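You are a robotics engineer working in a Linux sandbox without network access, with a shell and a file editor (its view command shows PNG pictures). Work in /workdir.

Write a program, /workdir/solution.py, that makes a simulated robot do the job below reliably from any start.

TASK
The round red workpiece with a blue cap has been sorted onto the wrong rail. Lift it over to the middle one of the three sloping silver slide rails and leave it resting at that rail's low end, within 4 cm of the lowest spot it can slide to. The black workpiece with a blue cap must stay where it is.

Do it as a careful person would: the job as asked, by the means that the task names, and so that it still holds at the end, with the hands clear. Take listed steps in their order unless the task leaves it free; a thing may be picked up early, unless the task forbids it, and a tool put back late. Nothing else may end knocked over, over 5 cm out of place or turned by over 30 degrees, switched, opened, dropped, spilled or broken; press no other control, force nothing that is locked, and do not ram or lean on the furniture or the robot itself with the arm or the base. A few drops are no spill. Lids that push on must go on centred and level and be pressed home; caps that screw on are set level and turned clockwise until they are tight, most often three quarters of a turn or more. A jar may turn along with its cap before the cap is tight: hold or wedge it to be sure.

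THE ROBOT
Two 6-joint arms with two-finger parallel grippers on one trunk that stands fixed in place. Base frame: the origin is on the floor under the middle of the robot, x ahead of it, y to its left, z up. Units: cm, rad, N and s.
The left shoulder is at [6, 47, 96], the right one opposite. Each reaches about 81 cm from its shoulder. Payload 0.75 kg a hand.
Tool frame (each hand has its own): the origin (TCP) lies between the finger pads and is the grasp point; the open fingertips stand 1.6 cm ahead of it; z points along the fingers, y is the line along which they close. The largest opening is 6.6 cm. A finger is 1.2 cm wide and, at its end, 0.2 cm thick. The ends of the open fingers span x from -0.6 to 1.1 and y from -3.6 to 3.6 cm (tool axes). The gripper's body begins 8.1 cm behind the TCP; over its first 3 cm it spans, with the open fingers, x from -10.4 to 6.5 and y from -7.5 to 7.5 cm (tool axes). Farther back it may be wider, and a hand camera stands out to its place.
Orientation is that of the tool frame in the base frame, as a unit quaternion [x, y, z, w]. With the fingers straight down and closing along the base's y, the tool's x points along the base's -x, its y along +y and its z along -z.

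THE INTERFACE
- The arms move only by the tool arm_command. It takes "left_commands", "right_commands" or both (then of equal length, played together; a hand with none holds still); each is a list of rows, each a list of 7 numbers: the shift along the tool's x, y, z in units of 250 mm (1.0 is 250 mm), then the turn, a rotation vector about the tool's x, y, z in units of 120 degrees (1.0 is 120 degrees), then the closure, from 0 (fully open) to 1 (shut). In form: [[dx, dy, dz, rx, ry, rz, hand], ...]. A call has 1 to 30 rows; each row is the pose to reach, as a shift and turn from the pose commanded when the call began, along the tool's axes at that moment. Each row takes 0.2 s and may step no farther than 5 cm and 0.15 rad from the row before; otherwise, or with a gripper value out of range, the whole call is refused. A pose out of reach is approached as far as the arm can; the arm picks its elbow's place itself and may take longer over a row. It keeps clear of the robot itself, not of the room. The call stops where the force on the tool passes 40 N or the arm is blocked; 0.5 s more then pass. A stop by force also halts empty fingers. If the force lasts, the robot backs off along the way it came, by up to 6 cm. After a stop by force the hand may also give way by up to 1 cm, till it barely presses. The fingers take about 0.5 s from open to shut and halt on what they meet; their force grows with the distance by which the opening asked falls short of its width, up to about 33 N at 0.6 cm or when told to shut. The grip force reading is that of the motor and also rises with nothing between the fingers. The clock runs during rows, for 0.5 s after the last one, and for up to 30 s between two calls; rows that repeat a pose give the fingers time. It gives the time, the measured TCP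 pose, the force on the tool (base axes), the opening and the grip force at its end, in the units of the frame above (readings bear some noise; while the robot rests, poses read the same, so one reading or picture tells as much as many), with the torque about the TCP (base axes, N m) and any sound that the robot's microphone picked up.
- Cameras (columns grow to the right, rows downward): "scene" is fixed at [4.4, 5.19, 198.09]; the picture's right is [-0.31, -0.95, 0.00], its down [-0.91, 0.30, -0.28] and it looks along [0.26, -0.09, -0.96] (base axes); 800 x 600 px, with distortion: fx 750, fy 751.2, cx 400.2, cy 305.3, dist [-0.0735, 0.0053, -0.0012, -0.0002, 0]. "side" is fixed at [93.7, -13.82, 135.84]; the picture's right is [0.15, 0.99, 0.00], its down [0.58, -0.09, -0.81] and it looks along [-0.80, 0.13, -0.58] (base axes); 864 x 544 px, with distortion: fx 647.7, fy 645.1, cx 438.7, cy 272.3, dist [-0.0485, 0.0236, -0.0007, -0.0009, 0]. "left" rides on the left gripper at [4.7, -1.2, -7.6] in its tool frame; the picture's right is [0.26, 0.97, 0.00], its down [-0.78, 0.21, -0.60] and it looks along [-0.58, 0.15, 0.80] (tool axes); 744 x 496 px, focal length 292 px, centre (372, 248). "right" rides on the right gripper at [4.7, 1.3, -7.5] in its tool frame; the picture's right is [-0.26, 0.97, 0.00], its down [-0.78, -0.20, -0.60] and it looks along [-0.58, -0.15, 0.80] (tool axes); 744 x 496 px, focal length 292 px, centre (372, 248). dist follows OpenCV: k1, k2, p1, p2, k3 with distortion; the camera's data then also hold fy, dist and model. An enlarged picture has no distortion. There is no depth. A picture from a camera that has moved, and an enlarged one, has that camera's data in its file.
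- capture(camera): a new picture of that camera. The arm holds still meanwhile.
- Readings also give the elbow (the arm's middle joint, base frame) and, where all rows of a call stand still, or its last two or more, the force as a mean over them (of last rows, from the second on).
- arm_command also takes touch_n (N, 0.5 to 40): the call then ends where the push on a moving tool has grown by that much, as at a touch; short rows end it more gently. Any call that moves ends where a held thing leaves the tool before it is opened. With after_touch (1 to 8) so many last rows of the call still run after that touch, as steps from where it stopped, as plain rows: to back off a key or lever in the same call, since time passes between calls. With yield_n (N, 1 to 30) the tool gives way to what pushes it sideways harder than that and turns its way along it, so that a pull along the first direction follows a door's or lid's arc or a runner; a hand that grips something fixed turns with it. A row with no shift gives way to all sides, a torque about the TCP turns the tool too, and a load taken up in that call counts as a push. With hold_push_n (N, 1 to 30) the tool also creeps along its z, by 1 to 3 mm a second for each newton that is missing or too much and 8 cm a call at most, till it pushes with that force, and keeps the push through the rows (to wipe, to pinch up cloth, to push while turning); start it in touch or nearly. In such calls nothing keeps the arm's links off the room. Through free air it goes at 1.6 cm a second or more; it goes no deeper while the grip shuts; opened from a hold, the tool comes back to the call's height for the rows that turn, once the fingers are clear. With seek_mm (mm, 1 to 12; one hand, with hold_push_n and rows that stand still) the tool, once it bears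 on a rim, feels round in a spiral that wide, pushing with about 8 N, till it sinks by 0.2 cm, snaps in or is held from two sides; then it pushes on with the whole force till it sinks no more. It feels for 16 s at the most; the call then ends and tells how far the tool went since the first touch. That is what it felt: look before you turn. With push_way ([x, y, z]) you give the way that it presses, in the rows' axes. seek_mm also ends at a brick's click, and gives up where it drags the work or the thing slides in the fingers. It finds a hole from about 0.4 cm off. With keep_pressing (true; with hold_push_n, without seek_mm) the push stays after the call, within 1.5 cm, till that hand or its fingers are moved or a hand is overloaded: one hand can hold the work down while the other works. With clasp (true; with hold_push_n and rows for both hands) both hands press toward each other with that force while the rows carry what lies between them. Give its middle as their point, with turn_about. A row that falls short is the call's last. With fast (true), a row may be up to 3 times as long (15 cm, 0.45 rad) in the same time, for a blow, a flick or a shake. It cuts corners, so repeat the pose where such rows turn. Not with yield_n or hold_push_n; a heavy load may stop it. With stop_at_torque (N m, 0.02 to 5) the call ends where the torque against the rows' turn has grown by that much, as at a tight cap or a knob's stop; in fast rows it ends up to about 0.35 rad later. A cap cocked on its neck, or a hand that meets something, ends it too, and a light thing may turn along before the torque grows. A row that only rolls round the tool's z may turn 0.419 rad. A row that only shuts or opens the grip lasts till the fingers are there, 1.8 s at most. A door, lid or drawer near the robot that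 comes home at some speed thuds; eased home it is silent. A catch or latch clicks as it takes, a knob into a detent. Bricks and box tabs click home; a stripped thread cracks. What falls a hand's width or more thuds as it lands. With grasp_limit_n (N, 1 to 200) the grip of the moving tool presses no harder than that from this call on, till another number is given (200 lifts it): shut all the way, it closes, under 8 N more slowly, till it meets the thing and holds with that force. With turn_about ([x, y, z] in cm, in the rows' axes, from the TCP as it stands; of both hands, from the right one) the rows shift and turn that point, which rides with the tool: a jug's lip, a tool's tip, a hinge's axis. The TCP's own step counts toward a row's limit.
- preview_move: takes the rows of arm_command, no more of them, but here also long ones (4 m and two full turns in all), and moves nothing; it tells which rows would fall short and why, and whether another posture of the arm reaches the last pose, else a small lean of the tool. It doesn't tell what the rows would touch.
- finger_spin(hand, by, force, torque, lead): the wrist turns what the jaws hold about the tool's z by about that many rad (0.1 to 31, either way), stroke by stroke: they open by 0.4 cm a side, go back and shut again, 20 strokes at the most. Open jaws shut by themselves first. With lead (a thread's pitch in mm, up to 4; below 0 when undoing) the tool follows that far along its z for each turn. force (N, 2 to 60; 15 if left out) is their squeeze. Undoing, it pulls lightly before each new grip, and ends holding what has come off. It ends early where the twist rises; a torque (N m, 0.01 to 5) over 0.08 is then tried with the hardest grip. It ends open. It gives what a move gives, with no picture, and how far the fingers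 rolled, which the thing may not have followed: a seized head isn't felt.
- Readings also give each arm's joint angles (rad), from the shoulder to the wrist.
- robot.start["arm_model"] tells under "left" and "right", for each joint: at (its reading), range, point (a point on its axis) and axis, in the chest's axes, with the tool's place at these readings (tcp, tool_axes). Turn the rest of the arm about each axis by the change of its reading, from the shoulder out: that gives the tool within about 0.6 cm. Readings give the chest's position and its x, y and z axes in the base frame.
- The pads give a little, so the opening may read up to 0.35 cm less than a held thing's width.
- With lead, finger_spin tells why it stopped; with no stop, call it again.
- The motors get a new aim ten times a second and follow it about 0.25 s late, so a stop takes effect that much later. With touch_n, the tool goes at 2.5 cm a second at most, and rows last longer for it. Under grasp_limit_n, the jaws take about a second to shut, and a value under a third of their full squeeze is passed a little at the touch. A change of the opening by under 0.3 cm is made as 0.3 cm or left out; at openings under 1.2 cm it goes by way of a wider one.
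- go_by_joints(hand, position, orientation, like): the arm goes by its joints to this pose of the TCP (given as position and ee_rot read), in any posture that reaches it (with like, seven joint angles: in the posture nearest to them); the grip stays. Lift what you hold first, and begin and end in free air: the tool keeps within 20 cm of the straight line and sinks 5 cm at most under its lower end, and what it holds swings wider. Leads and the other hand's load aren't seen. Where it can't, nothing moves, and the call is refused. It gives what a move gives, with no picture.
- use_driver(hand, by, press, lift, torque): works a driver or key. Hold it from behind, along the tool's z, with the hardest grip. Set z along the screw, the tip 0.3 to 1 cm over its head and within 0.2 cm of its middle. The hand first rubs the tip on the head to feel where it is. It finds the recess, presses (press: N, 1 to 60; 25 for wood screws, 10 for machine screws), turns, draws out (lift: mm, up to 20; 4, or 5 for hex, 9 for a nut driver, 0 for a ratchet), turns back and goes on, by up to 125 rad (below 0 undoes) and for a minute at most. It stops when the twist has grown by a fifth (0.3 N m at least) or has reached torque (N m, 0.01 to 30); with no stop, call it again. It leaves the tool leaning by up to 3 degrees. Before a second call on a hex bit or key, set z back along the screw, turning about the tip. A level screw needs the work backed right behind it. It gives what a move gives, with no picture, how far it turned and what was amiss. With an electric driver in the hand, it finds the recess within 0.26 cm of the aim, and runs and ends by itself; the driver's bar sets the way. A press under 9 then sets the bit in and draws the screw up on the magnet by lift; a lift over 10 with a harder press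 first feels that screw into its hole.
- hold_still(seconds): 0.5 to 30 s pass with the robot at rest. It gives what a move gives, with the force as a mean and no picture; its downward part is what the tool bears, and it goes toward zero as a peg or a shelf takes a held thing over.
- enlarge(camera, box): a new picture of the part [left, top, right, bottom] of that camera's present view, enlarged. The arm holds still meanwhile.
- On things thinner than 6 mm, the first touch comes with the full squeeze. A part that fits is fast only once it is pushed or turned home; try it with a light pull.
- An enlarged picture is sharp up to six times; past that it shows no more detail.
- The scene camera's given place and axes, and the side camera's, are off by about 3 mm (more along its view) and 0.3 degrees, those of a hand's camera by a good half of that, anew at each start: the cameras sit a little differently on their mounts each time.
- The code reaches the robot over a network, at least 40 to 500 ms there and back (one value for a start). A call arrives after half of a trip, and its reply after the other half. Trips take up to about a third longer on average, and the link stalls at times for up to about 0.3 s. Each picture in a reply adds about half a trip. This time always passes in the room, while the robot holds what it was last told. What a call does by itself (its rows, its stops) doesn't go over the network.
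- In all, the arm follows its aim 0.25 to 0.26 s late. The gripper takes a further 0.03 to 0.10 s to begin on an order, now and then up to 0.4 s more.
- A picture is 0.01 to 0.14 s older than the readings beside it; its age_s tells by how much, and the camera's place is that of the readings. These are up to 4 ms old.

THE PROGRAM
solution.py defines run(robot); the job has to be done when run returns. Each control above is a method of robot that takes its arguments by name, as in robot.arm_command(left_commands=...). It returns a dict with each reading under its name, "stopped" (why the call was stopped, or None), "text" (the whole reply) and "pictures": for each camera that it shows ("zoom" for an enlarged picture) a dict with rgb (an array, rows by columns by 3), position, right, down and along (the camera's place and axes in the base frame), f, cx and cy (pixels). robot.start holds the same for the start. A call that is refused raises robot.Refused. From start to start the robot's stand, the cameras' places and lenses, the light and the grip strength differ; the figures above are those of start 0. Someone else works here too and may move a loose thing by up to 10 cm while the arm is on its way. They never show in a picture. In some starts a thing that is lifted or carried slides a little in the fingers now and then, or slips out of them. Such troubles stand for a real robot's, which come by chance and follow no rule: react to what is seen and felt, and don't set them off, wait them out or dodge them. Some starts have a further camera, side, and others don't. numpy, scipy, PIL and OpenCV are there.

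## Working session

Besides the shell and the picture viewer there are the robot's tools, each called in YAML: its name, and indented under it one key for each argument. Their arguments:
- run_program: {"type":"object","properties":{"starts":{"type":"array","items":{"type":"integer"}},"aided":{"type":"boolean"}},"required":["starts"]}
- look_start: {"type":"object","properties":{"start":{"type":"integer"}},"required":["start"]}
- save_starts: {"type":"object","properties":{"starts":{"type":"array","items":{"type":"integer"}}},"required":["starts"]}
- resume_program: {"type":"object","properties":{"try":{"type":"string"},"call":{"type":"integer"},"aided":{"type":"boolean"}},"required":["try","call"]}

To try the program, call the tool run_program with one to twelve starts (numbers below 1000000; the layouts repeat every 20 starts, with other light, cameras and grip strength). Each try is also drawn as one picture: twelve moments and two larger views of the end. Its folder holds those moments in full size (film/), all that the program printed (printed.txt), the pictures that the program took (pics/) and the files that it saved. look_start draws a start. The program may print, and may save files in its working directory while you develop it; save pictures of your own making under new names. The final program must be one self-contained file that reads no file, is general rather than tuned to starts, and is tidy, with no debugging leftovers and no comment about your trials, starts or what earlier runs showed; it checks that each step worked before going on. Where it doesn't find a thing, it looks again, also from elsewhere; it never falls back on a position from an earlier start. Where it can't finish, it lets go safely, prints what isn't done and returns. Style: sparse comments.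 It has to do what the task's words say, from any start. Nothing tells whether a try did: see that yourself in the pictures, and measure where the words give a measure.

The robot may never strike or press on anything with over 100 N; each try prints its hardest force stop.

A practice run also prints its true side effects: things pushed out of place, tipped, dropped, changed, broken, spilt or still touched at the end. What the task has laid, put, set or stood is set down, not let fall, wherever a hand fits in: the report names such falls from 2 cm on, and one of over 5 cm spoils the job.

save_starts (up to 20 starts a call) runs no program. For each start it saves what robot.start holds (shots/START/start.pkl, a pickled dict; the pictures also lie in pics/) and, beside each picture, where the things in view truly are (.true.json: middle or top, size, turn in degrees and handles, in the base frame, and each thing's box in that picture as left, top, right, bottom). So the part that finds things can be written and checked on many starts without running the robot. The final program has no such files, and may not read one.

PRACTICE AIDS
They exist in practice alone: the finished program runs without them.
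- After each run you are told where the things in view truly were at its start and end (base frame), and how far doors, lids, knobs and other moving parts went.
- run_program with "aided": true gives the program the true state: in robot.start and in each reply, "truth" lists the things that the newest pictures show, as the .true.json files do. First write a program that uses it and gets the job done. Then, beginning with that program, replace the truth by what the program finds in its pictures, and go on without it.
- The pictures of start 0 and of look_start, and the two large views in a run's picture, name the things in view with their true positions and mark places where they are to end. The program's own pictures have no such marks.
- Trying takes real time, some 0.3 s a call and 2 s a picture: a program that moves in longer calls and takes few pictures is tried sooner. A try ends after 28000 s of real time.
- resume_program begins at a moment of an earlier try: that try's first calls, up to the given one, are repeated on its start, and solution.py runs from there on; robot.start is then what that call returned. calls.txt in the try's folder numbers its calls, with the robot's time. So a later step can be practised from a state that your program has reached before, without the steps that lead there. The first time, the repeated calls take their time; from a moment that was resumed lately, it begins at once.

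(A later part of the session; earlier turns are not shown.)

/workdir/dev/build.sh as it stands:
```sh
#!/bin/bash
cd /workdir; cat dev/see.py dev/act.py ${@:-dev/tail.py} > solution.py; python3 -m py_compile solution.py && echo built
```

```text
truly, at the end (base frame, cm): capped workpiece middle [37.8, -8.2, 81.3], turned -91.0 degrees; second slide rail top [47.3, -8.2, 83.6], turned -90.0 degrees; cap middle [37.2, -8.2, 82.8], turned -91.0 degrees; sorter air pressure knob middle [34.9, -25.3, 95.1], turned to 1440.0 degrees (shut 0.0, open 2400.0); sorter air valve middle [39.3, -25.3, 83.6], turned to 90.0 degrees (shut 0.0, open 90.0); cap middle [40.0, 29.0, 81.3], turned -90.0 degrees; capped workpiece middle [40.0, 29.0, 79.7], turned -90.0 degrees; workpiece middle [57.7, 11.0, 94.7], turned 25.0 degrees; workpiece middle [57.7, 11.0, 92.2], turned 2.0 degrees; workpiece middle [57.7, 11.0, 89.7], turned -21.0 degrees; workpiece middle [57.7, 11.0, 87.2], turned -44.0 degrees; cap feeder air pressure knob middle [35.0, -40.5, 93.6], turned to 1440.0 degrees (shut 0.0, open 2400.0); workpiece middle [57.7, 11.0, 82.2], turned -90.0 degrees; first belt pusher middle [65.9, -0.6, 90.4], slid to 0.0 (shut 0.0, open 6.2); second belt pusher middle [65.9, -8.2, 90.4], slid to 0.0 (shut 0.0, open 6.2); cap feeder air valve middle [39.4, -40.5, 82.1], turned to 90.0 degrees (shut 0.0, open 90.0)
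truly, parts that move: sorter air pressure knob turns from 0 (shut) to 2400 (open) degrees: 1440 at the start, 1440 to 1440 on the way, 1440 at the end; sorter air valve turns from 0 (shut) to 90 (open) degrees: 90 at the start, 90 to 90 on the way, 90 at the end; cap feeder air pressure knob turns from 0 (shut) to 2400 (open) degrees: 1440 at the start, 1440 to 1440 on the way, 1440 at the end; cap feeder air valve turns from 0 (shut) to 90 (open) degrees: 90 at the start, 90 to 90 on the way, 90 at the end; first belt pusher slides from 0 (shut) to 62 (open) mm: 0 at the start, 0 to 0 on the way, 0 at the end; third belt pusher slides from 0 (shut) to 62 (open) mm: 0 at the start, 0 to 0 on the way, 0 at the end; second belt pusher slides from 0 (shut) to 62 (open) mm: 0 at the start, 0 to 0 on the way, 0 at the end; workpiece magazine pusher slides from 0 (shut) to 80 (open) mm: 0 at the start, 0 to 0 on the way, 0 at the end
The red workpiece rests at the low end of the middle rail.

start 104: the program ran to its end; ended at 39 s after 34 calls; force stops 0; side effects: none; picture: runs/016_start104/film.png
truly, at the start (base frame, cm): capped workpiece middle [47.8, -0.6, 81.3], turned -90.0 degrees; second slide rail top [57.3, -8.2, 83.6], turned -90.0 degrees; sorter air pressure knob middle [44.9, -25.3, 95.1], turned to 1440.0 degrees (shut 0.0, open 2400.0); sorter air valve middle [49.3, -25.3, 83.6], turned to 90.0 degrees (shut 0.0, open 90.0); cap feeder air pressure knob middle [45.0, -40.5, 93.6], turned to 1440.0 degrees (shut 0.0, open 2400.0); cap middle [47.2, -0.6, 82.8], turned -90.0 degrees; cap feeder air valve middle [49.4, -40.5, 82.1], turned to 90.0 degrees (shut 0.0, open 90.0); third belt pusher middle [75.9, -15.9, 90.4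], slid to 0.0 (shut 0.0, open 6.2); cap middle [50.0, 29.0, 81.3], turned -90.0 degrees; second belt pusher middle [75.9, -8.2, 90.4], slid to 0.0 (shut 0.0, open 6.2); workpiece magazine pusher middle [60.5, 11.0, 82.2], slid to 0.0 (shut 0.0, open 8.0); capped workpiece middle [50.0, 29.0, 79.7], turned -90.0 degrees; cap middle [62.8, -48.5, 88.1], turned -5.0 degrees; workpiece middle [67.7, 11.0, 94.7], turned 25.0 degrees; cap middle [62.8, -48.5, 86.8], turned -22.0 degrees; workpiece middle [67.7, 11.0, 92.2], turned 2.0 degrees
truly, at the end (base frame, cm): capped workpiece middle [47.7, -8.3, 81.3], turned -98.0 degrees; second slide rail top [57.3, -8.2, 83.6], turned -90.0 degrees; cap middle [47.2, -8.3, 82.8], turned -98.0 degrees; sorter air pressure knob middle [44.9, -25.3, 95.1], turned to 1440.0 degrees (shut 0.0, open 2400.0); sorter air valve middle [49.3, -25.3, 83.6], turned to 90.0 degrees (shut 0.0, open 90.0); workpiece magazine pusher middle [60.5, 11.0, 82.2], slid to 0.0 (shut 0.0, open 8.0); workpiece middle [67.7, 11.0, 94.7], turned 25.0 degrees; workpiece middle [67.7, 11.0, 92.2], turned 2.0 degrees; workpiece middle [67.7, 11.0, 89.7], turned -21.0 degrees; workpiece middle [67.7, 11.0, 87.2], turned -44.0 degrees; cap middle [50.0, 29.0, 81.3], turned -90.0 degrees; cap feeder air pressure knob middle [45.0, -40.5, 93.6], turned to 1440.0 degrees (shut 0.0, open 2400.0); capped workpiece middle [50.0, 29.0, 79.7], turned -90.0 degrees; first belt pusher middle [75.9, -0.6, 90.4], slid to 0.0 (shut 0.0, open 6.2); second belt pusher middle [75.9, -8.2, 90.4], slid to 0.0 (shut 0.0, open 6.2); cap feeder air valve middle [49.4, -40.5, 82.1], turned to 90.0 degrees (shut 0.0, open 90.0)
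truly, parts that move: sorter air pressure knob turns from 0 (shut) to 2400 (open) degrees: 1440 at the start, 1440 to 1440 on the way, 1440 at the end; sorter air valve turns from 0 (shut) to 90 (open) degrees: 90 at the start, 90 to 90 on the way, 90 at the end; cap feeder air pressure knob turns from 0 (shut) to 2400 (open) degrees: 1440 at the start, 1440 to 1440 on the way, 1440 at the end; cap feeder air valve turns from 0 (shut) to 90 (open) degrees: 90 at the start, 90 to 90 on the way, 90 at the end; third belt pusher slides from 0 (shut) to 62 (open) mm: 0 at the start, 0 to 0 on the way, 0 at the end; second belt pusher slides from 0 (shut) to 62 (open) mm: 0 at the start, 0 to 0 on the way, 0 at the end; workpiece magazine pusher slides from 0 (shut) to 80 (open) mm: 0 at the start, 0 to 0 on the way, 0 at the end; first belt pusher slides from 0 (shut) to 62 (open) mm: 0 at the start, 0 to 0 on the way, 0 at the end
The red workpiece rests at the low end of the middle rail.

start 105: the program ran to its end; ended at 78 s after 56 calls; force stops 0; side effects: none; picture: runs/016_start105/film.png
truly, at the start (base frame, cm): capped workpiece middle [42.8, -0.6, 81.3], turned -90.0 degrees; second slide rail top [52.3, -8.2, 83.6], turned -90.0 degrees; sorter air pressure knob middle [39.9, -25.3, 95.1], turned to 1440.0 degrees (shut 0.0, open 2400.0); cap feeder air pressure knob middle [40.0, -40.5, 93.6], turned to 1440.0 degrees (shut 0.0, open 2400.0); cap middle [42.2, -0.6, 82.8], turned -90.0 degrees; sorter air valve middle [44.3, -25.3, 83.6], turned to 90.0 degrees (shut 0.0, open 90.0); cap feeder air valve middle [44.4, -40.5, 82.1], turned to 90.0 degrees (shut 0.0, open 90.0); workpiece magazine pusher middle [55.5,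 11.0, 82.2], slid to 0.0 (shut 0.0, open 8.0); workpiece middle [62.7, 11.0, 94.7], turned 25.0 degrees; cap middle [45.0, 29.0, 81.3], turned -90.0 degrees; workpiece middle [62.7, 11.0, 92.2], turned 2.0 degrees; capped workpiece middle [45.0, 29.0, 79.7], turned -90.0 degrees; workpiece middle [62.7, 11.0, 89.7], turned -21.0 degrees; workpiece middle [62.7, 11.0, 87.2], turned -44.0 degrees; cap middle [57.8, -48.5, 88.1], turned -5.0 degrees; cap magazine pusher middle [57.8, -41.3, 81.6], slid to 0.0 (shut 0.0, open 8.0)
truly, at the end (base frame, cm): capped workpiece middle [42.7, -8.2, 81.3], turned -84.0 degrees; second slide rail top [52.3, -8.2, 83.6], turned -90.0 degrees; cap middle [42.2, -8.2, 82.8], turned -84.0 degrees; sorter air pressure knob middle [39.9, -25.3, 95.1], turned to 1440.0 degrees (shut 0.0, open 2400.0); sorter air valve middle [44.3, -25.3, 83.6], turned to 90.0 degrees (shut 0.0, open 90.0); workpiece magazine pusher middle [55.5, 11.0, 82.2], slid to 0.0 (shut 0.0, open 8.0); cap middle [45.0, 29.0, 81.3], turned -90.0 degrees; workpiece middle [62.7, 11.0, 94.7], turned 25.0 degrees; capped workpiece middle [45.0, 29.0, 79.7], turned -90.0 degrees; workpiece middle [62.7, 11.0, 92.2], turned 2.0 degrees; workpiece middle [62.7, 11.0, 89.7], turned -21.0 degrees; workpiece middle [62.7, 11.0, 87.2], turned -44.0 degrees; cap feeder air pressure knob middle [40.0, -40.5, 93.6], turned to 1440.0 degrees (shut 0.0, open 2400.0); first belt pusher middle [70.9, -0.6, 90.4], slid to 0.0 (shut 0.0, open 6.2); second belt pusher middle [70.9, -8.2, 90.4], slid to 0.0 (shut 0.0, open 6.2); cap feeder air valve middle [44.4, -40.5, 82.1], turned to 90.0 degrees (shut 0.0, open 90.0)
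truly, parts that move: sorter air pressure knob turns from 0 (shut) to 2400 (open) degrees: 1440 at the start, 1440 to 1440 on the way, 1440 at the end; cap feeder air pressure knob turns from 0 (shut) to 2400 (open) degrees: 1440 at the start, 1440 to 1440 on the way, 1440 at the end; sorter air valve turns from 0 (shut) to 90 (open) degrees: 90 at the start, 90 to 90 on the way, 90 at the end; cap feeder air valve turns from 0 (shut) to 90 (open) degrees: 90 at the start, 90 to 90 on the way, 90 at the end; workpiece magazine pusher slides from 0 (shut) to 80 (open) mm: 0 at the start, 0 to 0 on the way, 0 at the end; cap magazine pusher slides from 0 (shut) to 80 (open) mm: 0 at the start, 0 to 0 on the way, 0 at the end; third belt pusher slides from 0 (shut) to 62 (open) mm: 0 at the start, 0 to 0 on the way, 0 at the end; second belt pusher slides from 0 (shut) to 62 (open) mm: 0 at the start, 0 to 0 on the way, 0 at the end
The red workpiece rests at the low end of the middle rail.

start 106: the program ran to its end; ended at 50 s after 33 calls; force stops 0; side effects: none; picture: runs/016_start106/film.png
truly, at the start (base frame, cm): capped workpiece middle [37.8, -0.6, 81.3], turned -90.0 degrees; second slide rail top [47.3, -8.2, 83.6], turned -90.0 degrees; sorter air pressure knob middle [34.9, -25.3, 95.1], turned to 1440.0 degrees (shut 0.0, open 2400.0); cap middle [37.2, -0.6, 82.8], turned -90.0 degrees; workpiece magazine pusher middle [50.5, 11.0, 82.2], slid to 0.0 (shut 0.0, open 8.0); workpiece middle [57.7, 11.0, 94.7], turned 25.0 degrees; workpiece middle [57.7, 11.0, 92.2], turned 2.0 degrees; workpiece middle [57.7, 11.0, 89.7], turned -21.0 degrees; workpiece middle [57.7, 11.0, 87.2], turned -44.0 degrees; cap middle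 [40.0, 29.0, 81.3], turned -90.0 degrees; capped workpiece middle [40.0, 29.0, 79.7], turned -90.0 degrees; cap feeder air pressure knob middle [35.0, -40.5, 93.6], turned to 1440.0 degrees (shut 0.0, open 2400.0); sorter air valve middle [39.3, -25.3, 83.6], turned to 90.0 degrees (shut 0.0, open 90.0); first belt pusher middle [65.9, -0.6, 90.4], slid to 0.0 (shut 0.0, open 6.2); second belt pusher middle [65.9, -8.2, 90.4], slid to 0.0 (shut 0.0, open 6.2); cap feeder air valve middle [39.4, -40.5, 82.1], turned to 90.0 degrees (shut 0.0, open 90.0)
truly, at the end (base frame, cm): capped workpiece middle [37.8, -8.2, 81.3], turned -93.0 degrees; second slide rail top [47.3, -8.2, 83.6], turned -90.0 degrees; cap middle [37.2, -8.2, 82.8], turned -93.0 degrees; sorter air pressure knob middle [34.9, -25.3, 95.1], turned to 1440.0 degrees (shut 0.0, open 2400.0); sorter air valve middle [39.3, -25.3, 83.6], turned to 90.0 degrees (shut 0.0, open 90.0); cap middle [40.0, 29.0, 81.3], turned -90.0 degrees; capped workpiece middle [40.0, 29.0, 79.7], turned -90.0 degrees; workpiece middle [57.7, 11.0, 94.7], turned 25.0 degrees; workpiece middle [57.7, 11.0, 92.2], turned 2.0 degrees; workpiece middle [57.7, 11.0, 89.7], turned -21.0 degrees; cap feeder air pressure knob middle [35.0, -40.5, 93.6], turned to 1440.0 degrees (shut 0.0, open 2400.0); workpiece middle [57.7, 11.0, 87.2], turned -44.0 degrees; second belt pusher middle [65.9, -8.2, 90.4], slid to 0.0 (shut 0.0, open 6.2); first belt pusher middle [65.9, -0.6, 90.4], slid to 0.0 (shut 0.0, open 6.2); cap feeder air valve middle [39.4, -40.5, 82.1], turned to 90.0 degrees (shut 0.0, open 90.0); third belt pusher middle [65.9, -15.9, 90.4], slid to 0.0 (shut 0.0, open 6.2)
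truly, parts that move: sorter air pressure knob turns from 0 (shut) to 2400 (open) degrees: 1440 at the start, 1440 to 1440 on the way, 1440 at the end; workpiece magazine pusher slides from 0 (shut) to 80 (open) mm: 0 at the start, 0 to 0 on the way, 0 at the end; cap feeder air pressure knob turns from 0 (shut) to 2400 (open) degrees: 1440 at the start, 1440 to 1440 on the way, 1440 at the end; sorter air valve turns from 0 (shut) to 90 (open) degrees: 90 at the start, 90 to 90 on the way, 90 at the end; first belt pusher slides from 0 (shut) to 62 (open) mm: 0 at the start, 0 to 0 on the way, 0 at the end; second belt pusher slides from 0 (shut) to 62 (open) mm: 0 at the start, 0 to 0 on the way, 0 at the end; cap feeder air valve turns from 0 (shut) to 90 (open) degrees: 90 at the start, 90 to 90 on the way, 90 at the end; third belt pusher slides from 0 (shut) to 62 (open) mm: 0 at the start, 0 to 0 on the way, 0 at the end
The red workpiece rests at the low end of the middle rail.

start 107: the program ran to its end; ended at 69 s after 40 calls; force stops 1, the hardest at 40 N; side effects: none; picture: runs/016_start107/film.png
truly, at the start (base frame, cm): capped workpiece middle [47.8, -0.6, 81.3], turned -90.0 degrees; second slide rail top [57.3, -8.2, 83.6], turned -90.0 degrees; sorter air pressure knob middle [44.9, -25.3, 95.1], turned to 1440.0 degrees (shut 0.0, open 2400.0); cap feeder air pressure knob middle [45.0, -40.5, 93.6], turned to 1440.0 degrees (shut 0.0, open 2400.0); sorter air valve middle [49.3, -25.3, 83.6], turned to 90.0 degrees (shut 0.0, open 90.0); cap middle [47.2, -0.6, 82.8], turned -90.0 degrees; cap middle [50.0, 29.0, 81.3], turned -90.0 degrees; capped workpiece middle [50.0, 29.0, 79.7], turned -90.0 degrees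; workpiece magazine pusher middle [60.5, 11.0, 82.2], slid to 0.0 (shut 0.0, open 8.0); cap feeder air valve middle [49.4, -40.5, 82.1], turned to 90.0 degrees (shut 0.0, open 90.0); workpiece middle [67.7, 11.0, 94.7], turned 25.0 degrees; workpiece middle [67.7, 11.0, 92.2], turned 2.0 degrees; workpiece middle [67.7, 11.0, 89.7], turned -21.0 degrees; workpiece middle [67.7, 11.0, 87.2], turned -44.0 degrees; cap magazine pusher middle [62.8, -41.3, 81.6], slid to 0.0 (shut 0.0, open 8.0); cap middle [62.8, -48.5, 88.1], turned -5.0 degrees
truly, at the end (base frame, cm): capped workpiece middle [47.7, -8.3, 81.3], turned -85.0 degrees; second slide rail top [57.3, -8.2, 83.6], turned -90.0 degrees; cap middle [47.2, -8.3, 82.8], turned -85.0 degrees; sorter air pressure knob middle [44.9, -25.3, 95.1], turned to 1440.0 degrees (shut 0.0, open 2400.0); sorter air valve middle [49.3, -25.3, 83.6], turned to 90.0 degrees (shut 0.0, open 90.0); workpiece magazine pusher middle [60.5, 11.0, 82.2], slid to 0.0 (shut 0.0, open 8.0); cap feeder air pressure knob middle [45.0, -40.5, 93.6], turned to 1440.0 degrees (shut 0.0, open 2400.0); workpiece middle [67.7, 11.0, 94.7], turned 25.0 degrees; workpiece middle [67.7, 11.0, 92.2], turned 2.0 degrees; workpiece middle [67.7, 11.0, 89.7], turned -21.0 degrees; cap middle [50.0, 29.0, 81.3], turned -90.0 degrees; workpiece middle [67.7, 11.0, 87.2], turned -44.0 degrees; capped workpiece middle [50.0, 29.0, 79.7], turned -90.0 degrees; cap feeder air valve middle [49.4, -40.5, 82.1], turned to 90.0 degrees (shut 0.0, open 90.0); second belt pusher middle [75.9, -8.2, 90.4], slid to 0.0 (shut 0.0, open 6.2); first belt pusher middle [75.9, -0.6, 90.4], slid to 0.0 (shut 0.0, open 6.2)
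truly, parts that move: sorter air pressure knob turns from 0 (shut) to 2400 (open) degrees: 1440 at the start, 1440 to 1440 on the way, 1440 at the end; cap feeder air pressure knob turns from 0 (shut) to 2400 (open) degrees: 1440 at the start, 1440 to 1440 on the way, 1440 at the end; sorter air valve turns from 0 (shut) to 90 (open) degrees: 90 at the start, 90 to 90 on the way, 90 at the end; workpiece magazine pusher slides from 0 (shut) to 80 (open) mm: 0 at the start, 0 to 0 on the way, 0 at the end; cap feeder air valve turns from 0 (shut) to 90 (open) degrees: 90 at the start, 90 to 90 on the way, 90 at the end; cap magazine pusher slides from 0 (shut) to 80 (open) mm: 0 at the start, 0 to 0 on the way, 0 at the end; third belt pusher slides from 0 (shut) to 62 (open) mm: 0 at the start, 0 to 0 on the way, 0 at the end; second belt pusher slides from 0 (shut) to 62 (open) mm: 0 at the start, 0 to 0 on the way, 0 at the end
The red workpiece rests at the low end of the middle rail.

start 108: the program ran to its end; ended at 128 s after 131 calls; force stops 0; side effects: none; picture: runs/016_start108/film.png
truly, at the start (base frame, cm): capped workpiece middle [42.8, -0.6, 81.3], turned -90.0 degrees; second slide rail top [52.3, -8.2, 83.6], turned -90.0 degrees; cap middle [42.2, -0.6, 82.8], turned -90.0 degrees; sorter air pressure knob middle [39.9, -25.3, 95.1], turned to 1440.0 degrees (shut 0.0, open 2400.0); cap middle [45.0, 29.0, 81.3], turned -90.0 degrees; capped workpiece middle [45.0, 29.0, 79.7], turned -90.0 degrees; workpiece middle [62.7, 11.0, 94.7], turned 25.0 degrees; workpiece middle [62.7, 11.0, 92.2], turned 2.0 degrees; workpiece middle [62.7, 11.0, 89.7], turned -21.0 degrees; workpiece middle [62.7, 11.0, 87.2],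 turned -44.0 degrees; sorter air valve middle [44.3, -25.3, 83.6], turned to 90.0 degrees (shut 0.0, open 90.0); workpiece middle [62.7, 11.0, 82.2], turned -90.0 degrees; cap feeder air pressure knob middle [40.0, -40.5, 93.6], turned to 1440.0 degrees (shut 0.0, open 2400.0); first belt pusher middle [70.9, -0.6, 90.4], slid to 0.0 (shut 0.0, open 6.2); cap feeder air valve middle [44.4, -40.5, 82.1], turned to 90.0 degrees (shut 0.0, open 90.0); second belt pusher middle [70.9, -8.2, 90.4], slid to 0.0 (shut 0.0, open 6.2)
truly, at the end (base frame, cm): capped workpiece middle [42.7, -8.2, 81.3], turned -94.0 degrees; second slide rail top [52.3, -8.2, 83.6], turned -90.0 degrees; cap middle [42.2, -8.2, 82.8], turned -94.0 degrees; sorter air pressure knob middle [39.9, -25.3, 95.1], turned to 1440.0 degrees (shut 0.0, open 2400.0); sorter air valve middle [44.3, -25.3, 83.6], turned to 90.0 degrees (shut 0.0, open 90.0); workpiece middle [62.7, 11.0, 94.7], turned 25.0 degrees; workpiece middle [62.7, 11.0, 92.2], turned 2.0 degrees; cap middle [45.0, 29.0, 81.3], turned -90.0 degrees; workpiece middle [62.7, 11.0, 89.7], turned -21.0 degrees; workpiece middle [62.7, 11.0, 87.2], turned -44.0 degrees; capped workpiece middle [45.0, 29.0, 79.7], turned -90.0 degrees; cap feeder air pressure knob middle [40.0, -40.5, 93.6], turned to 1440.0 degrees (shut 0.0, open 2400.0); workpiece middle [62.7, 11.0, 82.2], turned -90.0 degrees; first belt pusher middle [70.9, -0.6, 90.4], slid to 0.0 (shut 0.0, open 6.2); second belt pusher middle [70.9, -8.2, 90.4], slid to 0.0 (shut 0.0, open 6.2); third belt pusher middle [70.9, -15.9, 90.4], slid to 0.0 (shut 0.0, open 6.2)
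truly, parts that move: sorter air pressure knob turns from 0 (shut) to 2400 (open) degrees: 1440 at the start, 1440 to 1440 on the way, 1440 at the end; sorter air valve turns from 0 (shut) to 90 (open) degrees: 90 at the start, 90 to 90 on the way, 90 at the end; cap feeder air pressure knob turns from 0 (shut) to 2400 (open) degrees: 1440 at the start, 1440 to 1440 on the way, 1440 at the end; first belt pusher slides from 0 (shut) to 62 (open) mm: 0 at the start, 0 to 0 on the way, 0 at the end; cap feeder air valve turns from 0 (shut) to 90 (open) degrees: 90 at the start, 90 to 90 on the way, 90 at the end; second belt pusher slides from 0 (shut) to 62 (open) mm: 0 at the start, 0 to 0 on the way, 0 at the end; third belt pusher slides from 0 (shut) to 62 (open) mm: 0 at the start, 0 to 0 on the way, 0 at the end; workpiece magazine pusher slides from 0 (shut) to 80 (open) mm: 0 at the start, 0 to 0 on the way, 0 at the end
The red workpiece rests at the low end of the middle rail.

start 109: the program ran to its end; ended at 36 s after 33 calls; force stops 0; side effects: none; picture: runs/016_start109/film.png
truly, at the start (base frame, cm): capped workpiece middle [37.8, -0.6, 81.3], turned -90.0 degrees; second slide rail top [47.3, -8.2, 83.6], turned -90.0 degrees; sorter air pressure knob middle [34.9, -25.3, 95.1], turned to 1440.0 degrees (shut 0.0, open 2400.0); cap middle [37.2, -0.6, 82.8], turned -90.0 degrees; workpiece magazine pusher middle [50.5, 11.0, 82.2], slid to 0.0 (shut 0.0, open 8.0); workpiece middle [57.7, 11.0, 94.7], turned 25.0 degrees; workpiece middle [57.7, 11.0, 92.2], turned 2.0 degrees; workpiece middle [57.7, 11.0, 89.7], turned -21.0 degrees; workpiece middle [57.7, 11.0, 87.2], turned -44.0 degrees; cap middle [40.0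, 29.0, 81.3], turned -90.0 degrees; cap feeder air pressure knob middle [35.0, -40.5, 93.6], turned to 1440.0 degrees (shut 0.0, open 2400.0); sorter air valve middle [39.3, -25.3, 83.6], turned to 90.0 degrees (shut 0.0, open 90.0); capped workpiece middle [40.0, 29.0, 79.7], turned -90.0 degrees; first belt pusher middle [65.9, -0.6, 90.4], slid to 0.0 (shut 0.0, open 6.2); cap feeder air valve middle [39.4, -40.5, 82.1], turned to 90.0 degrees (shut 0.0, open 90.0); second belt pusher middle [65.9, -8.2, 90.4], slid to 0.0 (shut 0.0, open 6.2)
truly, at the end (base frame, cm): capped workpiece middle [37.8, -8.2, 81.3], turned -90.0 degrees; second slide rail top [47.3, -8.2, 83.6], turned -90.0 degrees; cap middle [37.2, -8.2, 82.8], turned -90.0 degrees; sorter air pressure knob middle [34.9, -25.3, 95.1], turned to 1440.0 degrees (shut 0.0, open 2400.0); sorter air valve middle [39.3, -25.3, 83.6], turned to 90.0 degrees (shut 0.0, open 90.0); cap middle [40.0, 29.0, 81.3], turned -90.0 degrees; capped workpiece middle [40.0, 29.0, 79.7], turned -90.0 degrees; workpiece middle [57.7, 11.0, 94.7], turned 25.0 degrees; workpiece middle [57.7, 11.0, 92.2], turned 2.0 degrees; workpiece middle [57.7, 11.0, 89.7], turned -21.0 degrees; workpiece middle [57.7, 11.0, 87.2], turned -44.0 degrees; cap feeder air pressure knob middle [35.0, -40.5, 93.6], turned to 1440.0 degrees (shut 0.0, open 2400.0); first belt pusher middle [65.9, -0.6, 90.4], slid to 0.0 (shut 0.0, open 6.2); second belt pusher middle [65.9, -8.2, 90.4], slid to 0.0 (shut 0.0, open 6.2); third belt pusher middle [65.9, -15.9, 90.4], slid to 0.0 (shut 0.0, open 6.2); cap feeder air valve middle [39.4, -40.5, 82.1], turned to 90.0 degrees (shut 0.0, open 90.0)
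truly, parts that move: sorter air pressure knob turns from 0 (shut) to 2400 (open) degrees: 1440 at the start, 1440 to 1440 on the way, 1440 at the end; workpiece magazine pusher slides from 0 (shut) to 80 (open) mm: 0 at the start, 0 to 0 on the way, 0 at the end; cap feeder air pressure knob turns from 0 (shut) to 2400 (open) degrees: 1440 at the start, 1440 to 1440 on the way, 1440 at the end; sorter air valve turns from 0 (shut) to 90 (open) degrees: 90 at the start, 90 to 90 on the way, 90 at the end; first belt pusher slides from 0 (shut) to 62 (open) mm: 0 at the start, 0 to 0 on the way, 0 at the end; cap feeder air valve turns from 0 (shut) to 90 (open) degrees: 90 at the start, 90 to 90 on the way, 90 at the end; second belt pusher slides from 0 (shut) to 62 (open) mm: 0 at the start, 0 to 0 on the way, 0 at the end; third belt pusher slides from 0 (shut) to 62 (open) mm: 0 at the start, 0 to 0 on the way, 0 at the end
The red workpiece rests at the low end of the middle rail.

start 110: the program ran to its end; ended at 32 s after 33 calls; force stops 0; side effects: none; picture: runs/016_start110/film.png
truly, at the start (base frame, cm): capped workpiece middle [47.8, -0.6, 81.3], turned -90.0 degrees; second slide rail top [57.4, -8.2, 83.6], turned -90.0 degrees; sorter air pressure knob middle [44.9, -25.3, 95.1], turned to 1440.0 degrees (shut 0.0, open 2400.0); sorter air valve middle [49.3, -25.3, 83.6], turned to 90.0 degrees (shut 0.0, open 90.0); cap feeder air pressure knob middle [45.0, -40.5, 93.6], turned to 1440.0 degrees (shut 0.0, open 2400.0); cap middle [47.2, -0.6, 82.8], turned -90.0 degrees; cap feeder air valve middle [49.4, -40.5, 82.1], turned to 90.0 degrees (shut 0.0, open 90.0); cap middle [50.0, 29.0, 81.3], turned -90.0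 degrees; capped workpiece middle [50.0, 29.0, 79.7], turned -90.0 degrees; workpiece magazine pusher middle [60.5, 11.0, 82.2], slid to 0.0 (shut 0.0, open 8.0); workpiece middle [67.7, 11.0, 94.7], turned 25.0 degrees; workpiece middle [67.7, 11.0, 92.2], turned 2.0 degrees; workpiece middle [67.7, 11.0, 89.7], turned -21.0 degrees
truly, at the end (base frame, cm): capped workpiece middle [47.8, -8.2, 81.3], turned -91.0 degrees; second slide rail top [57.4, -8.2, 83.6], turned -90.0 degrees; cap middle [47.2, -8.2, 82.8], turned -91.0 degrees; sorter air pressure knob middle [44.9, -25.3, 95.1], turned to 1440.0 degrees (shut 0.0, open 2400.0); sorter air valve middle [49.3, -25.3, 83.6], turned to 90.0 degrees (shut 0.0, open 90.0); workpiece magazine pusher middle [60.5, 11.0, 82.2], slid to 0.0 (shut 0.0, open 8.0); workpiece middle [67.7, 11.0, 94.7], turned 25.0 degrees; workpiece middle [67.7, 11.0, 92.2], turned 2.0 degrees; workpiece middle [67.7, 11.0, 89.7], turned -21.0 degrees; cap feeder air pressure knob middle [45.0, -40.5, 93.6], turned to 1440.0 degrees (shut 0.0, open 2400.0); workpiece middle [67.7, 11.0, 87.2], turned -44.0 degrees; cap middle [50.0, 29.0, 81.3], turned -90.0 degrees; capped workpiece middle [50.0, 29.0, 79.7], turned -90.0 degrees; cap feeder air valve middle [49.4, -40.5, 82.1], turned to 90.0 degrees (shut 0.0, open 90.0); second belt pusher middle [75.9, -8.2, 90.4], slid to 0.0 (shut 0.0, open 6.2); first belt pusher middle [75.9, -0.6, 90.4], slid to 0.0 (shut 0.0, open 6.2)
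truly, parts that move: sorter air pressure knob turns from 0 (shut) to 2400 (open) degrees: 1440 at the start, 1440 to 1440 on the way, 1440 at the end; sorter air valve turns from 0 (shut) to 90 (open) degrees: 90 at the start, 90 to 90 on the way, 90 at the end; cap feeder air pressure knob turns from 0 (shut) to 2400 (open) degrees: 1440 at the start, 1440 to 1440 on the way, 1440 at the end; cap feeder air valve turns from 0 (shut) to 90 (open) degrees: 90 at the start, 90 to 90 on the way, 90 at the end; workpiece magazine pusher slides from 0 (shut) to 80 (open) mm: 0 at the start, 0 to 0 on the way, 0 at the end; second belt pusher slides from 0 (shut) to 62 (open) mm: 0 at the start, 0 to 0 on the way, 0 at the end; third belt pusher slides from 0 (shut) to 62 (open) mm: 0 at the start, 0 to 0 on the way, 0 at the end; first belt pusher slides from 0 (shut) to 62 (open) mm: 0 at the start, 0 to 0 on the way, 0 at the end
The red workpiece rests at the low end of the middle rail.

start 111: the program ran to its end; ended at 82 s after 86 calls; force stops 0; side effects: none; picture: runs/016_start111/film.png
truly, at the start (base frame, cm): capped workpiece middle [42.8, -0.6, 81.3], turned -90.0 degrees; second slide rail top [52.3, -8.2, 83.6], turned -90.0 degrees; sorter air pressure knob middle [39.9, -25.3, 95.1], turned to 1440.0 degrees (shut 0.0, open 2400.0); cap middle [42.2, -0.6, 82.8], turned -90.0 degrees; sorter air valve middle [44.3, -25.3, 83.6], turned to 90.0 degrees (shut 0.0, open 90.0); cap feeder air pressure knob middle [40.0, -40.5, 93.6], turned to 1440.0 degrees (shut 0.0, open 2400.0); workpiece middle [62.7, 11.0, 94.7], turned 25.0 degrees; cap middle [45.0, 29.0, 81.3], turned -90.0 degrees; workpiece middle [62.7,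 11.0, 92.2], turned 2.0 degrees; capped workpiece middle [45.0, 29.0, 79.7], turned -90.0 degrees; workpiece middle [62.7, 11.0, 89.7], turned -21.0 degrees; workpiece middle [62.7, 11.0, 87.2], turned -44.0 degrees; cap feeder air valve middle [44.4, -40.5, 82.1], turned to 90.0 degrees (shut 0.0, open 90.0); first belt pusher middle [70.9, -0.6, 90.4], slid to 0.0 (shut 0.0, open 6.2); third belt pusher middle [70.9, -15.9, 90.4], slid to 0.0 (shut 0.0, open 6.2); second belt pusher middle [70.9, -8.2, 90.4], slid to 0.0 (shut 0.0, open 6.2)
truly, at the end (base frame, cm): capped workpiece middle [42.7, -8.3, 81.3], turned -97.0 degrees; second slide rail top [52.3, -8.2, 83.6], turned -90.0 degrees; cap middle [42.2, -8.3, 82.8], turned -97.0 degrees; sorter air pressure knob middle [39.9, -25.3, 95.1], turned to 1440.0 degrees (shut 0.0, open 2400.0); sorter air valve middle [44.3, -25.3, 83.6], turned to 90.0 degrees (shut 0.0, open 90.0); cap middle [45.0, 29.0, 81.3], turned -90.0 degrees; capped workpiece middle [45.0, 29.0, 79.7], turned -90.0 degrees; workpiece middle [62.7, 11.0, 94.7], turned 25.0 degrees; workpiece middle [62.7, 11.0, 92.2], turned 2.0 degrees; workpiece middle [62.7, 11.0, 89.7], turned -21.0 degrees; cap feeder air pressure knob middle [40.0, -40.5, 93.6], turned to 1440.0 degrees (shut 0.0, open 2400.0); workpiece middle [62.7, 11.0, 87.2], turned -44.0 degrees; second belt pusher middle [70.9, -8.2, 90.4], slid to 0.0 (shut 0.0, open 6.2); first belt pusher middle [70.9, -0.6, 90.4], slid to 0.0 (shut 0.0, open 6.2); cap feeder air valve middle [44.4, -40.5, 82.1], turned to 90.0 degrees (shut 0.0, open 90.0); third belt pusher middle [70.9, -15.9, 90.4], slid to 0.0 (shut 0.0, open 6.2)
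truly, parts that move: sorter air pressure knob turns from 0 (shut) to 2400 (open) degrees: 1440 at the start, 1440 to 1440 on the way, 1440 at the end; sorter air valve turns from 0 (shut) to 90 (open) degrees: 90 at the start, 90 to 90 on the way, 90 at the end; cap feeder air pressure knob turns from 0 (shut) to 2400 (open) degrees: 1440 at the start, 1440 to 1440 on the way, 1440 at the end; cap feeder air valve turns from 0 (shut) to 90 (open) degrees: 90 at the start, 90 to 90 on the way, 90 at the end; first belt pusher slides from 0 (shut) to 62 (open) mm: 0 at the start, 0 to 0 on the way, 0 at the end; third belt pusher slides from 0 (shut) to 62 (open) mm: 0 at the start, 0 to 0 on the way, 0 at the end; second belt pusher slides from 0 (shut) to 62 (open) mm: 0 at the start, 0 to 0 on the way, 0 at the end; cap magazine pusher slides from 0 (shut) to 80 (open) mm: 0 at the start, 0 to 0 on the way, 0 at the end
The red workpiece rests at the low end of the middle rail.
```

```bash
cd /workdir && for s in 100 105 107 108 111; do echo == $s; awk '{printf "%s:%s%s ", $1, substr($4,1,1), (NF>4? "["$5" "$6" "$7" "$8"]":"")}' runs/016_start$s/calls.txt; echo; done; ls runs/016_start108/pics | head -8; ls runs/016_start108/pics | wc -l; ls runs/016_start108 runs/016_start108/film; cat runs/016_start108/pics/$(ls runs/016_start108/pics | grep json | sed -n 8p)
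```

```text
== 100
1:a 2:a 3:c 4:a 5:a 6:c 7:a 8:c 9:a 10:c 11:a 12:c 13:a 14:c 15:a 16:c 17:a 18:c 19:a 20:a 21:a 22:a 23:c 24:a 25:c 26:a 27:c 28:a 29:c 30:a 31:c 32:a 33:c 34:a 35:c 36:a 37:c 38:a 39:c 40:a 41:c 42:a 43:c 44:a 45:c 46:a 47:c 48:a 49:c 50:a 51:c 52:a 53:c 54:a 55:a 56:a 57:a 58:a 59:a 60:c 61:a 62:a 
== 105
1:a 2:a 3:c 4:a 5:a 6:c 7:a 8:c 9:a 10:c 11:a 12:c 13:a 14:c 15:a 16:c 17:a 18:c 19:a 20:a 21:a 22:a 23:a 24:c 25:a 26:c 27:a 28:c 29:a 30:c 31:a 32:c 33:a 34:c 35:a 36:c 37:a 38:c 39:a 40:c 41:a 42:c 43:a 44:c 45:a 46:c 47:a 48:c 49:a 50:c 51:a 52:a 53:a 54:c 55:a 56:a 
== 107
1:a 2:a 3:c 4:a 5:a 6:c 7:a 8:c 9:a 10:c 11:a 12:c 13:a 14:c 15:a 16:c 17:a 18:c 19:a 20:c 21:a 22:c 23:a 24:c 25:a 26:c 27:a 28:c 29:a 30:c 31:a 32:a 33:a 34:a 35:a 36:a 37:a 38:c 39:a 40:a 
== 108
1:a 2:c 3:a 4:a 5:c 6:a 7:c 8:a 9:c 10:a 11:c 12:a 13:c 14:a 15:c 16:a 17:c 18:a 19:c 20:a 21:c 22:a 23:c 24:a 25:c 26:a 27:c 28:a 29:a 30:a 31:c 32:a 33:c 34:a 35:c 36:a 37:c 38:a 39:c 40:a 41:c 42:a 43:a 44:a 45:c 46:a 47:c 48:a 49:c 50:a 51:c 52:a 53:c 54:a 55:c 56:a 57:a 58:a 59:c 60:a 61:c 62:a 63:c 64:a 65:c 66:a 67:c 68:a 69:c 70:a 71:c 72:a 73:c 74:a 75:c 76:a 77:c 78:a 79:a 80:a 81:c 82:a 83:c 84:a 85:c 86:a 87:c 88:a 89:c 90:a 91:c 92:a 93:a 94:a 95:c 96:a 97:c 98:a 99:c 100:a 101:c 102:a 103:c 104:a 105:c 106:a 107:a 108:a 109:c 110:a 111:c 112:a 113:c 114:a 115:c 116:a 117:c 118:a 119:c 120:a 121:c 122:a 123:c 124:a 125:c 126:a 127:a 128:a 129:c 130:a 131:a 
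== 111
1:a 2:c 3:a 4:a 5:c 6:a 7:c 8:a 9:c 10:a 11:c 12:a 13:c 14:a 15:c 16:a 17:a 18:a 19:a 20:a 21:a 22:c 23:a 24:c 25:a 26:c 27:a 28:c 29:a 30:c 31:a 32:c 33:a 34:a 35:a 36:a 37:a 38:c 39:a 40:c 41:a 42:c 43:a 44:c 45:a 46:c 47:a 48:c 49:a 50:c 51:a 52:c 53:a 54:c 55:a 56:a 57:a 58:a 59:a 60:c 61:a 62:c 63:a 64:c 65:a 66:c 67:a 68:c 69:a 70:c 71:a 72:c 73:a 74:c 75:a 76:c 77:a 78:c 79:a 80:c 81:a 82:a 83:a 84:c 85:a 86:a 
000_left.json
000_left.png
000_right.json
000_right.png
000_scene.json
000_scene.png
000_side.json
000_side.png
122
runs/016_start108:
calls.txt
film
film.png
pics
printed.txt
solution.py

runs/016_start108/film:
00_0s.png
01_7s.png
02_18s.png
03_32s.png
04_42s.png
05_54s.png
06_70s.png
07_82s.png
08_93s.png
09_104s.png
10_117s.png
11_128s.png
{"position": [31.65, -0.53, 96.54], "right": [0.3216, 0.9311, 0.1724], "down": [0.5451, -0.3309, 0.7703], "along": [0.7741, -0.1538, -0.6141], "f": 292.0, "cx": 372.0, "cy": 248.0, "age_s": 0.037}
```

View /workdir/runs/016_start108/film.png

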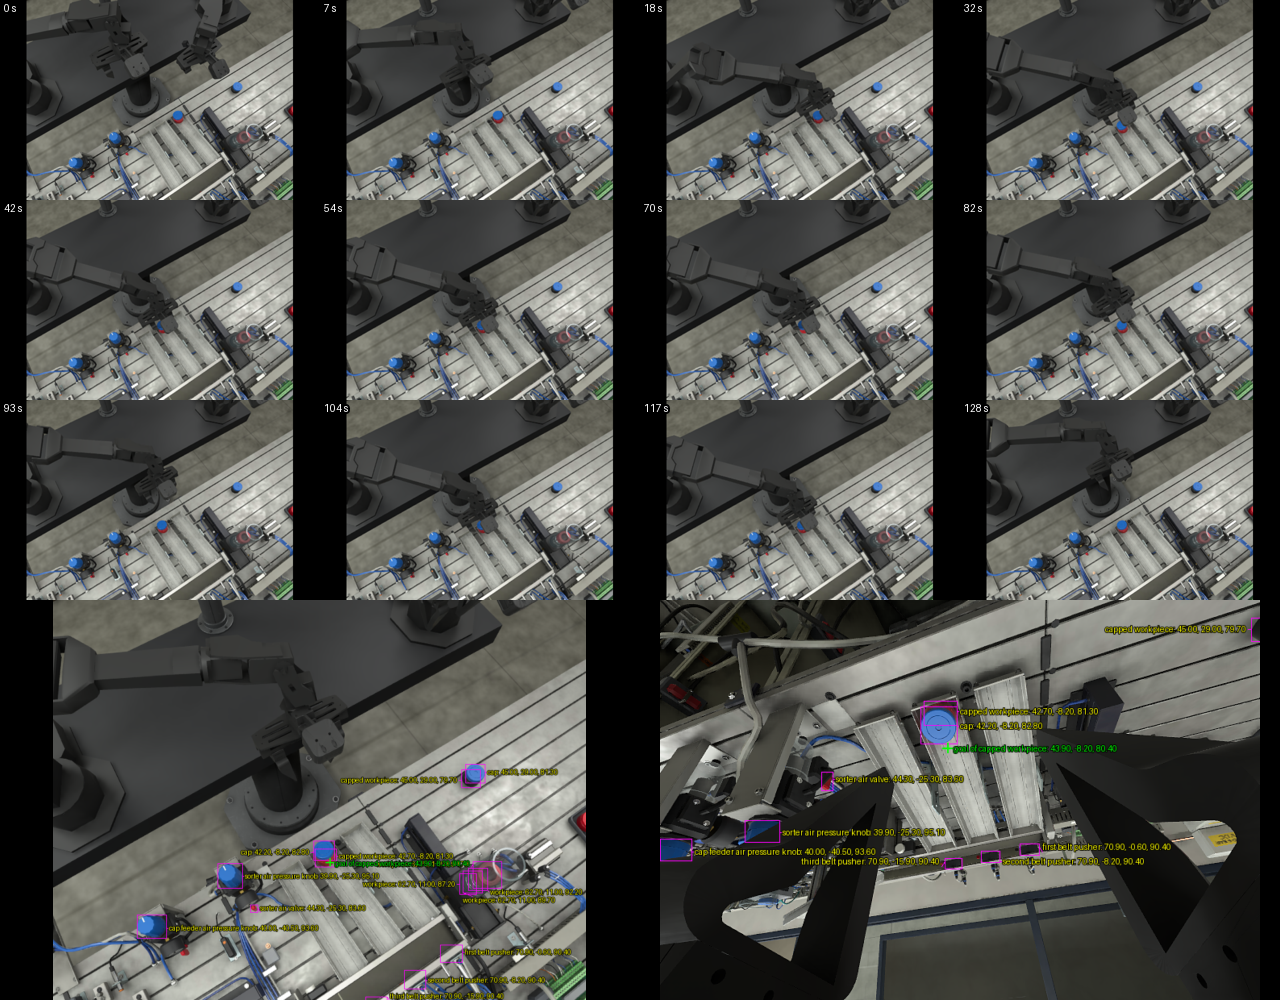

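```bash
cd /workdir && cp solution.py dev/final_v1.py && dev/build.sh
```

```text
built
```

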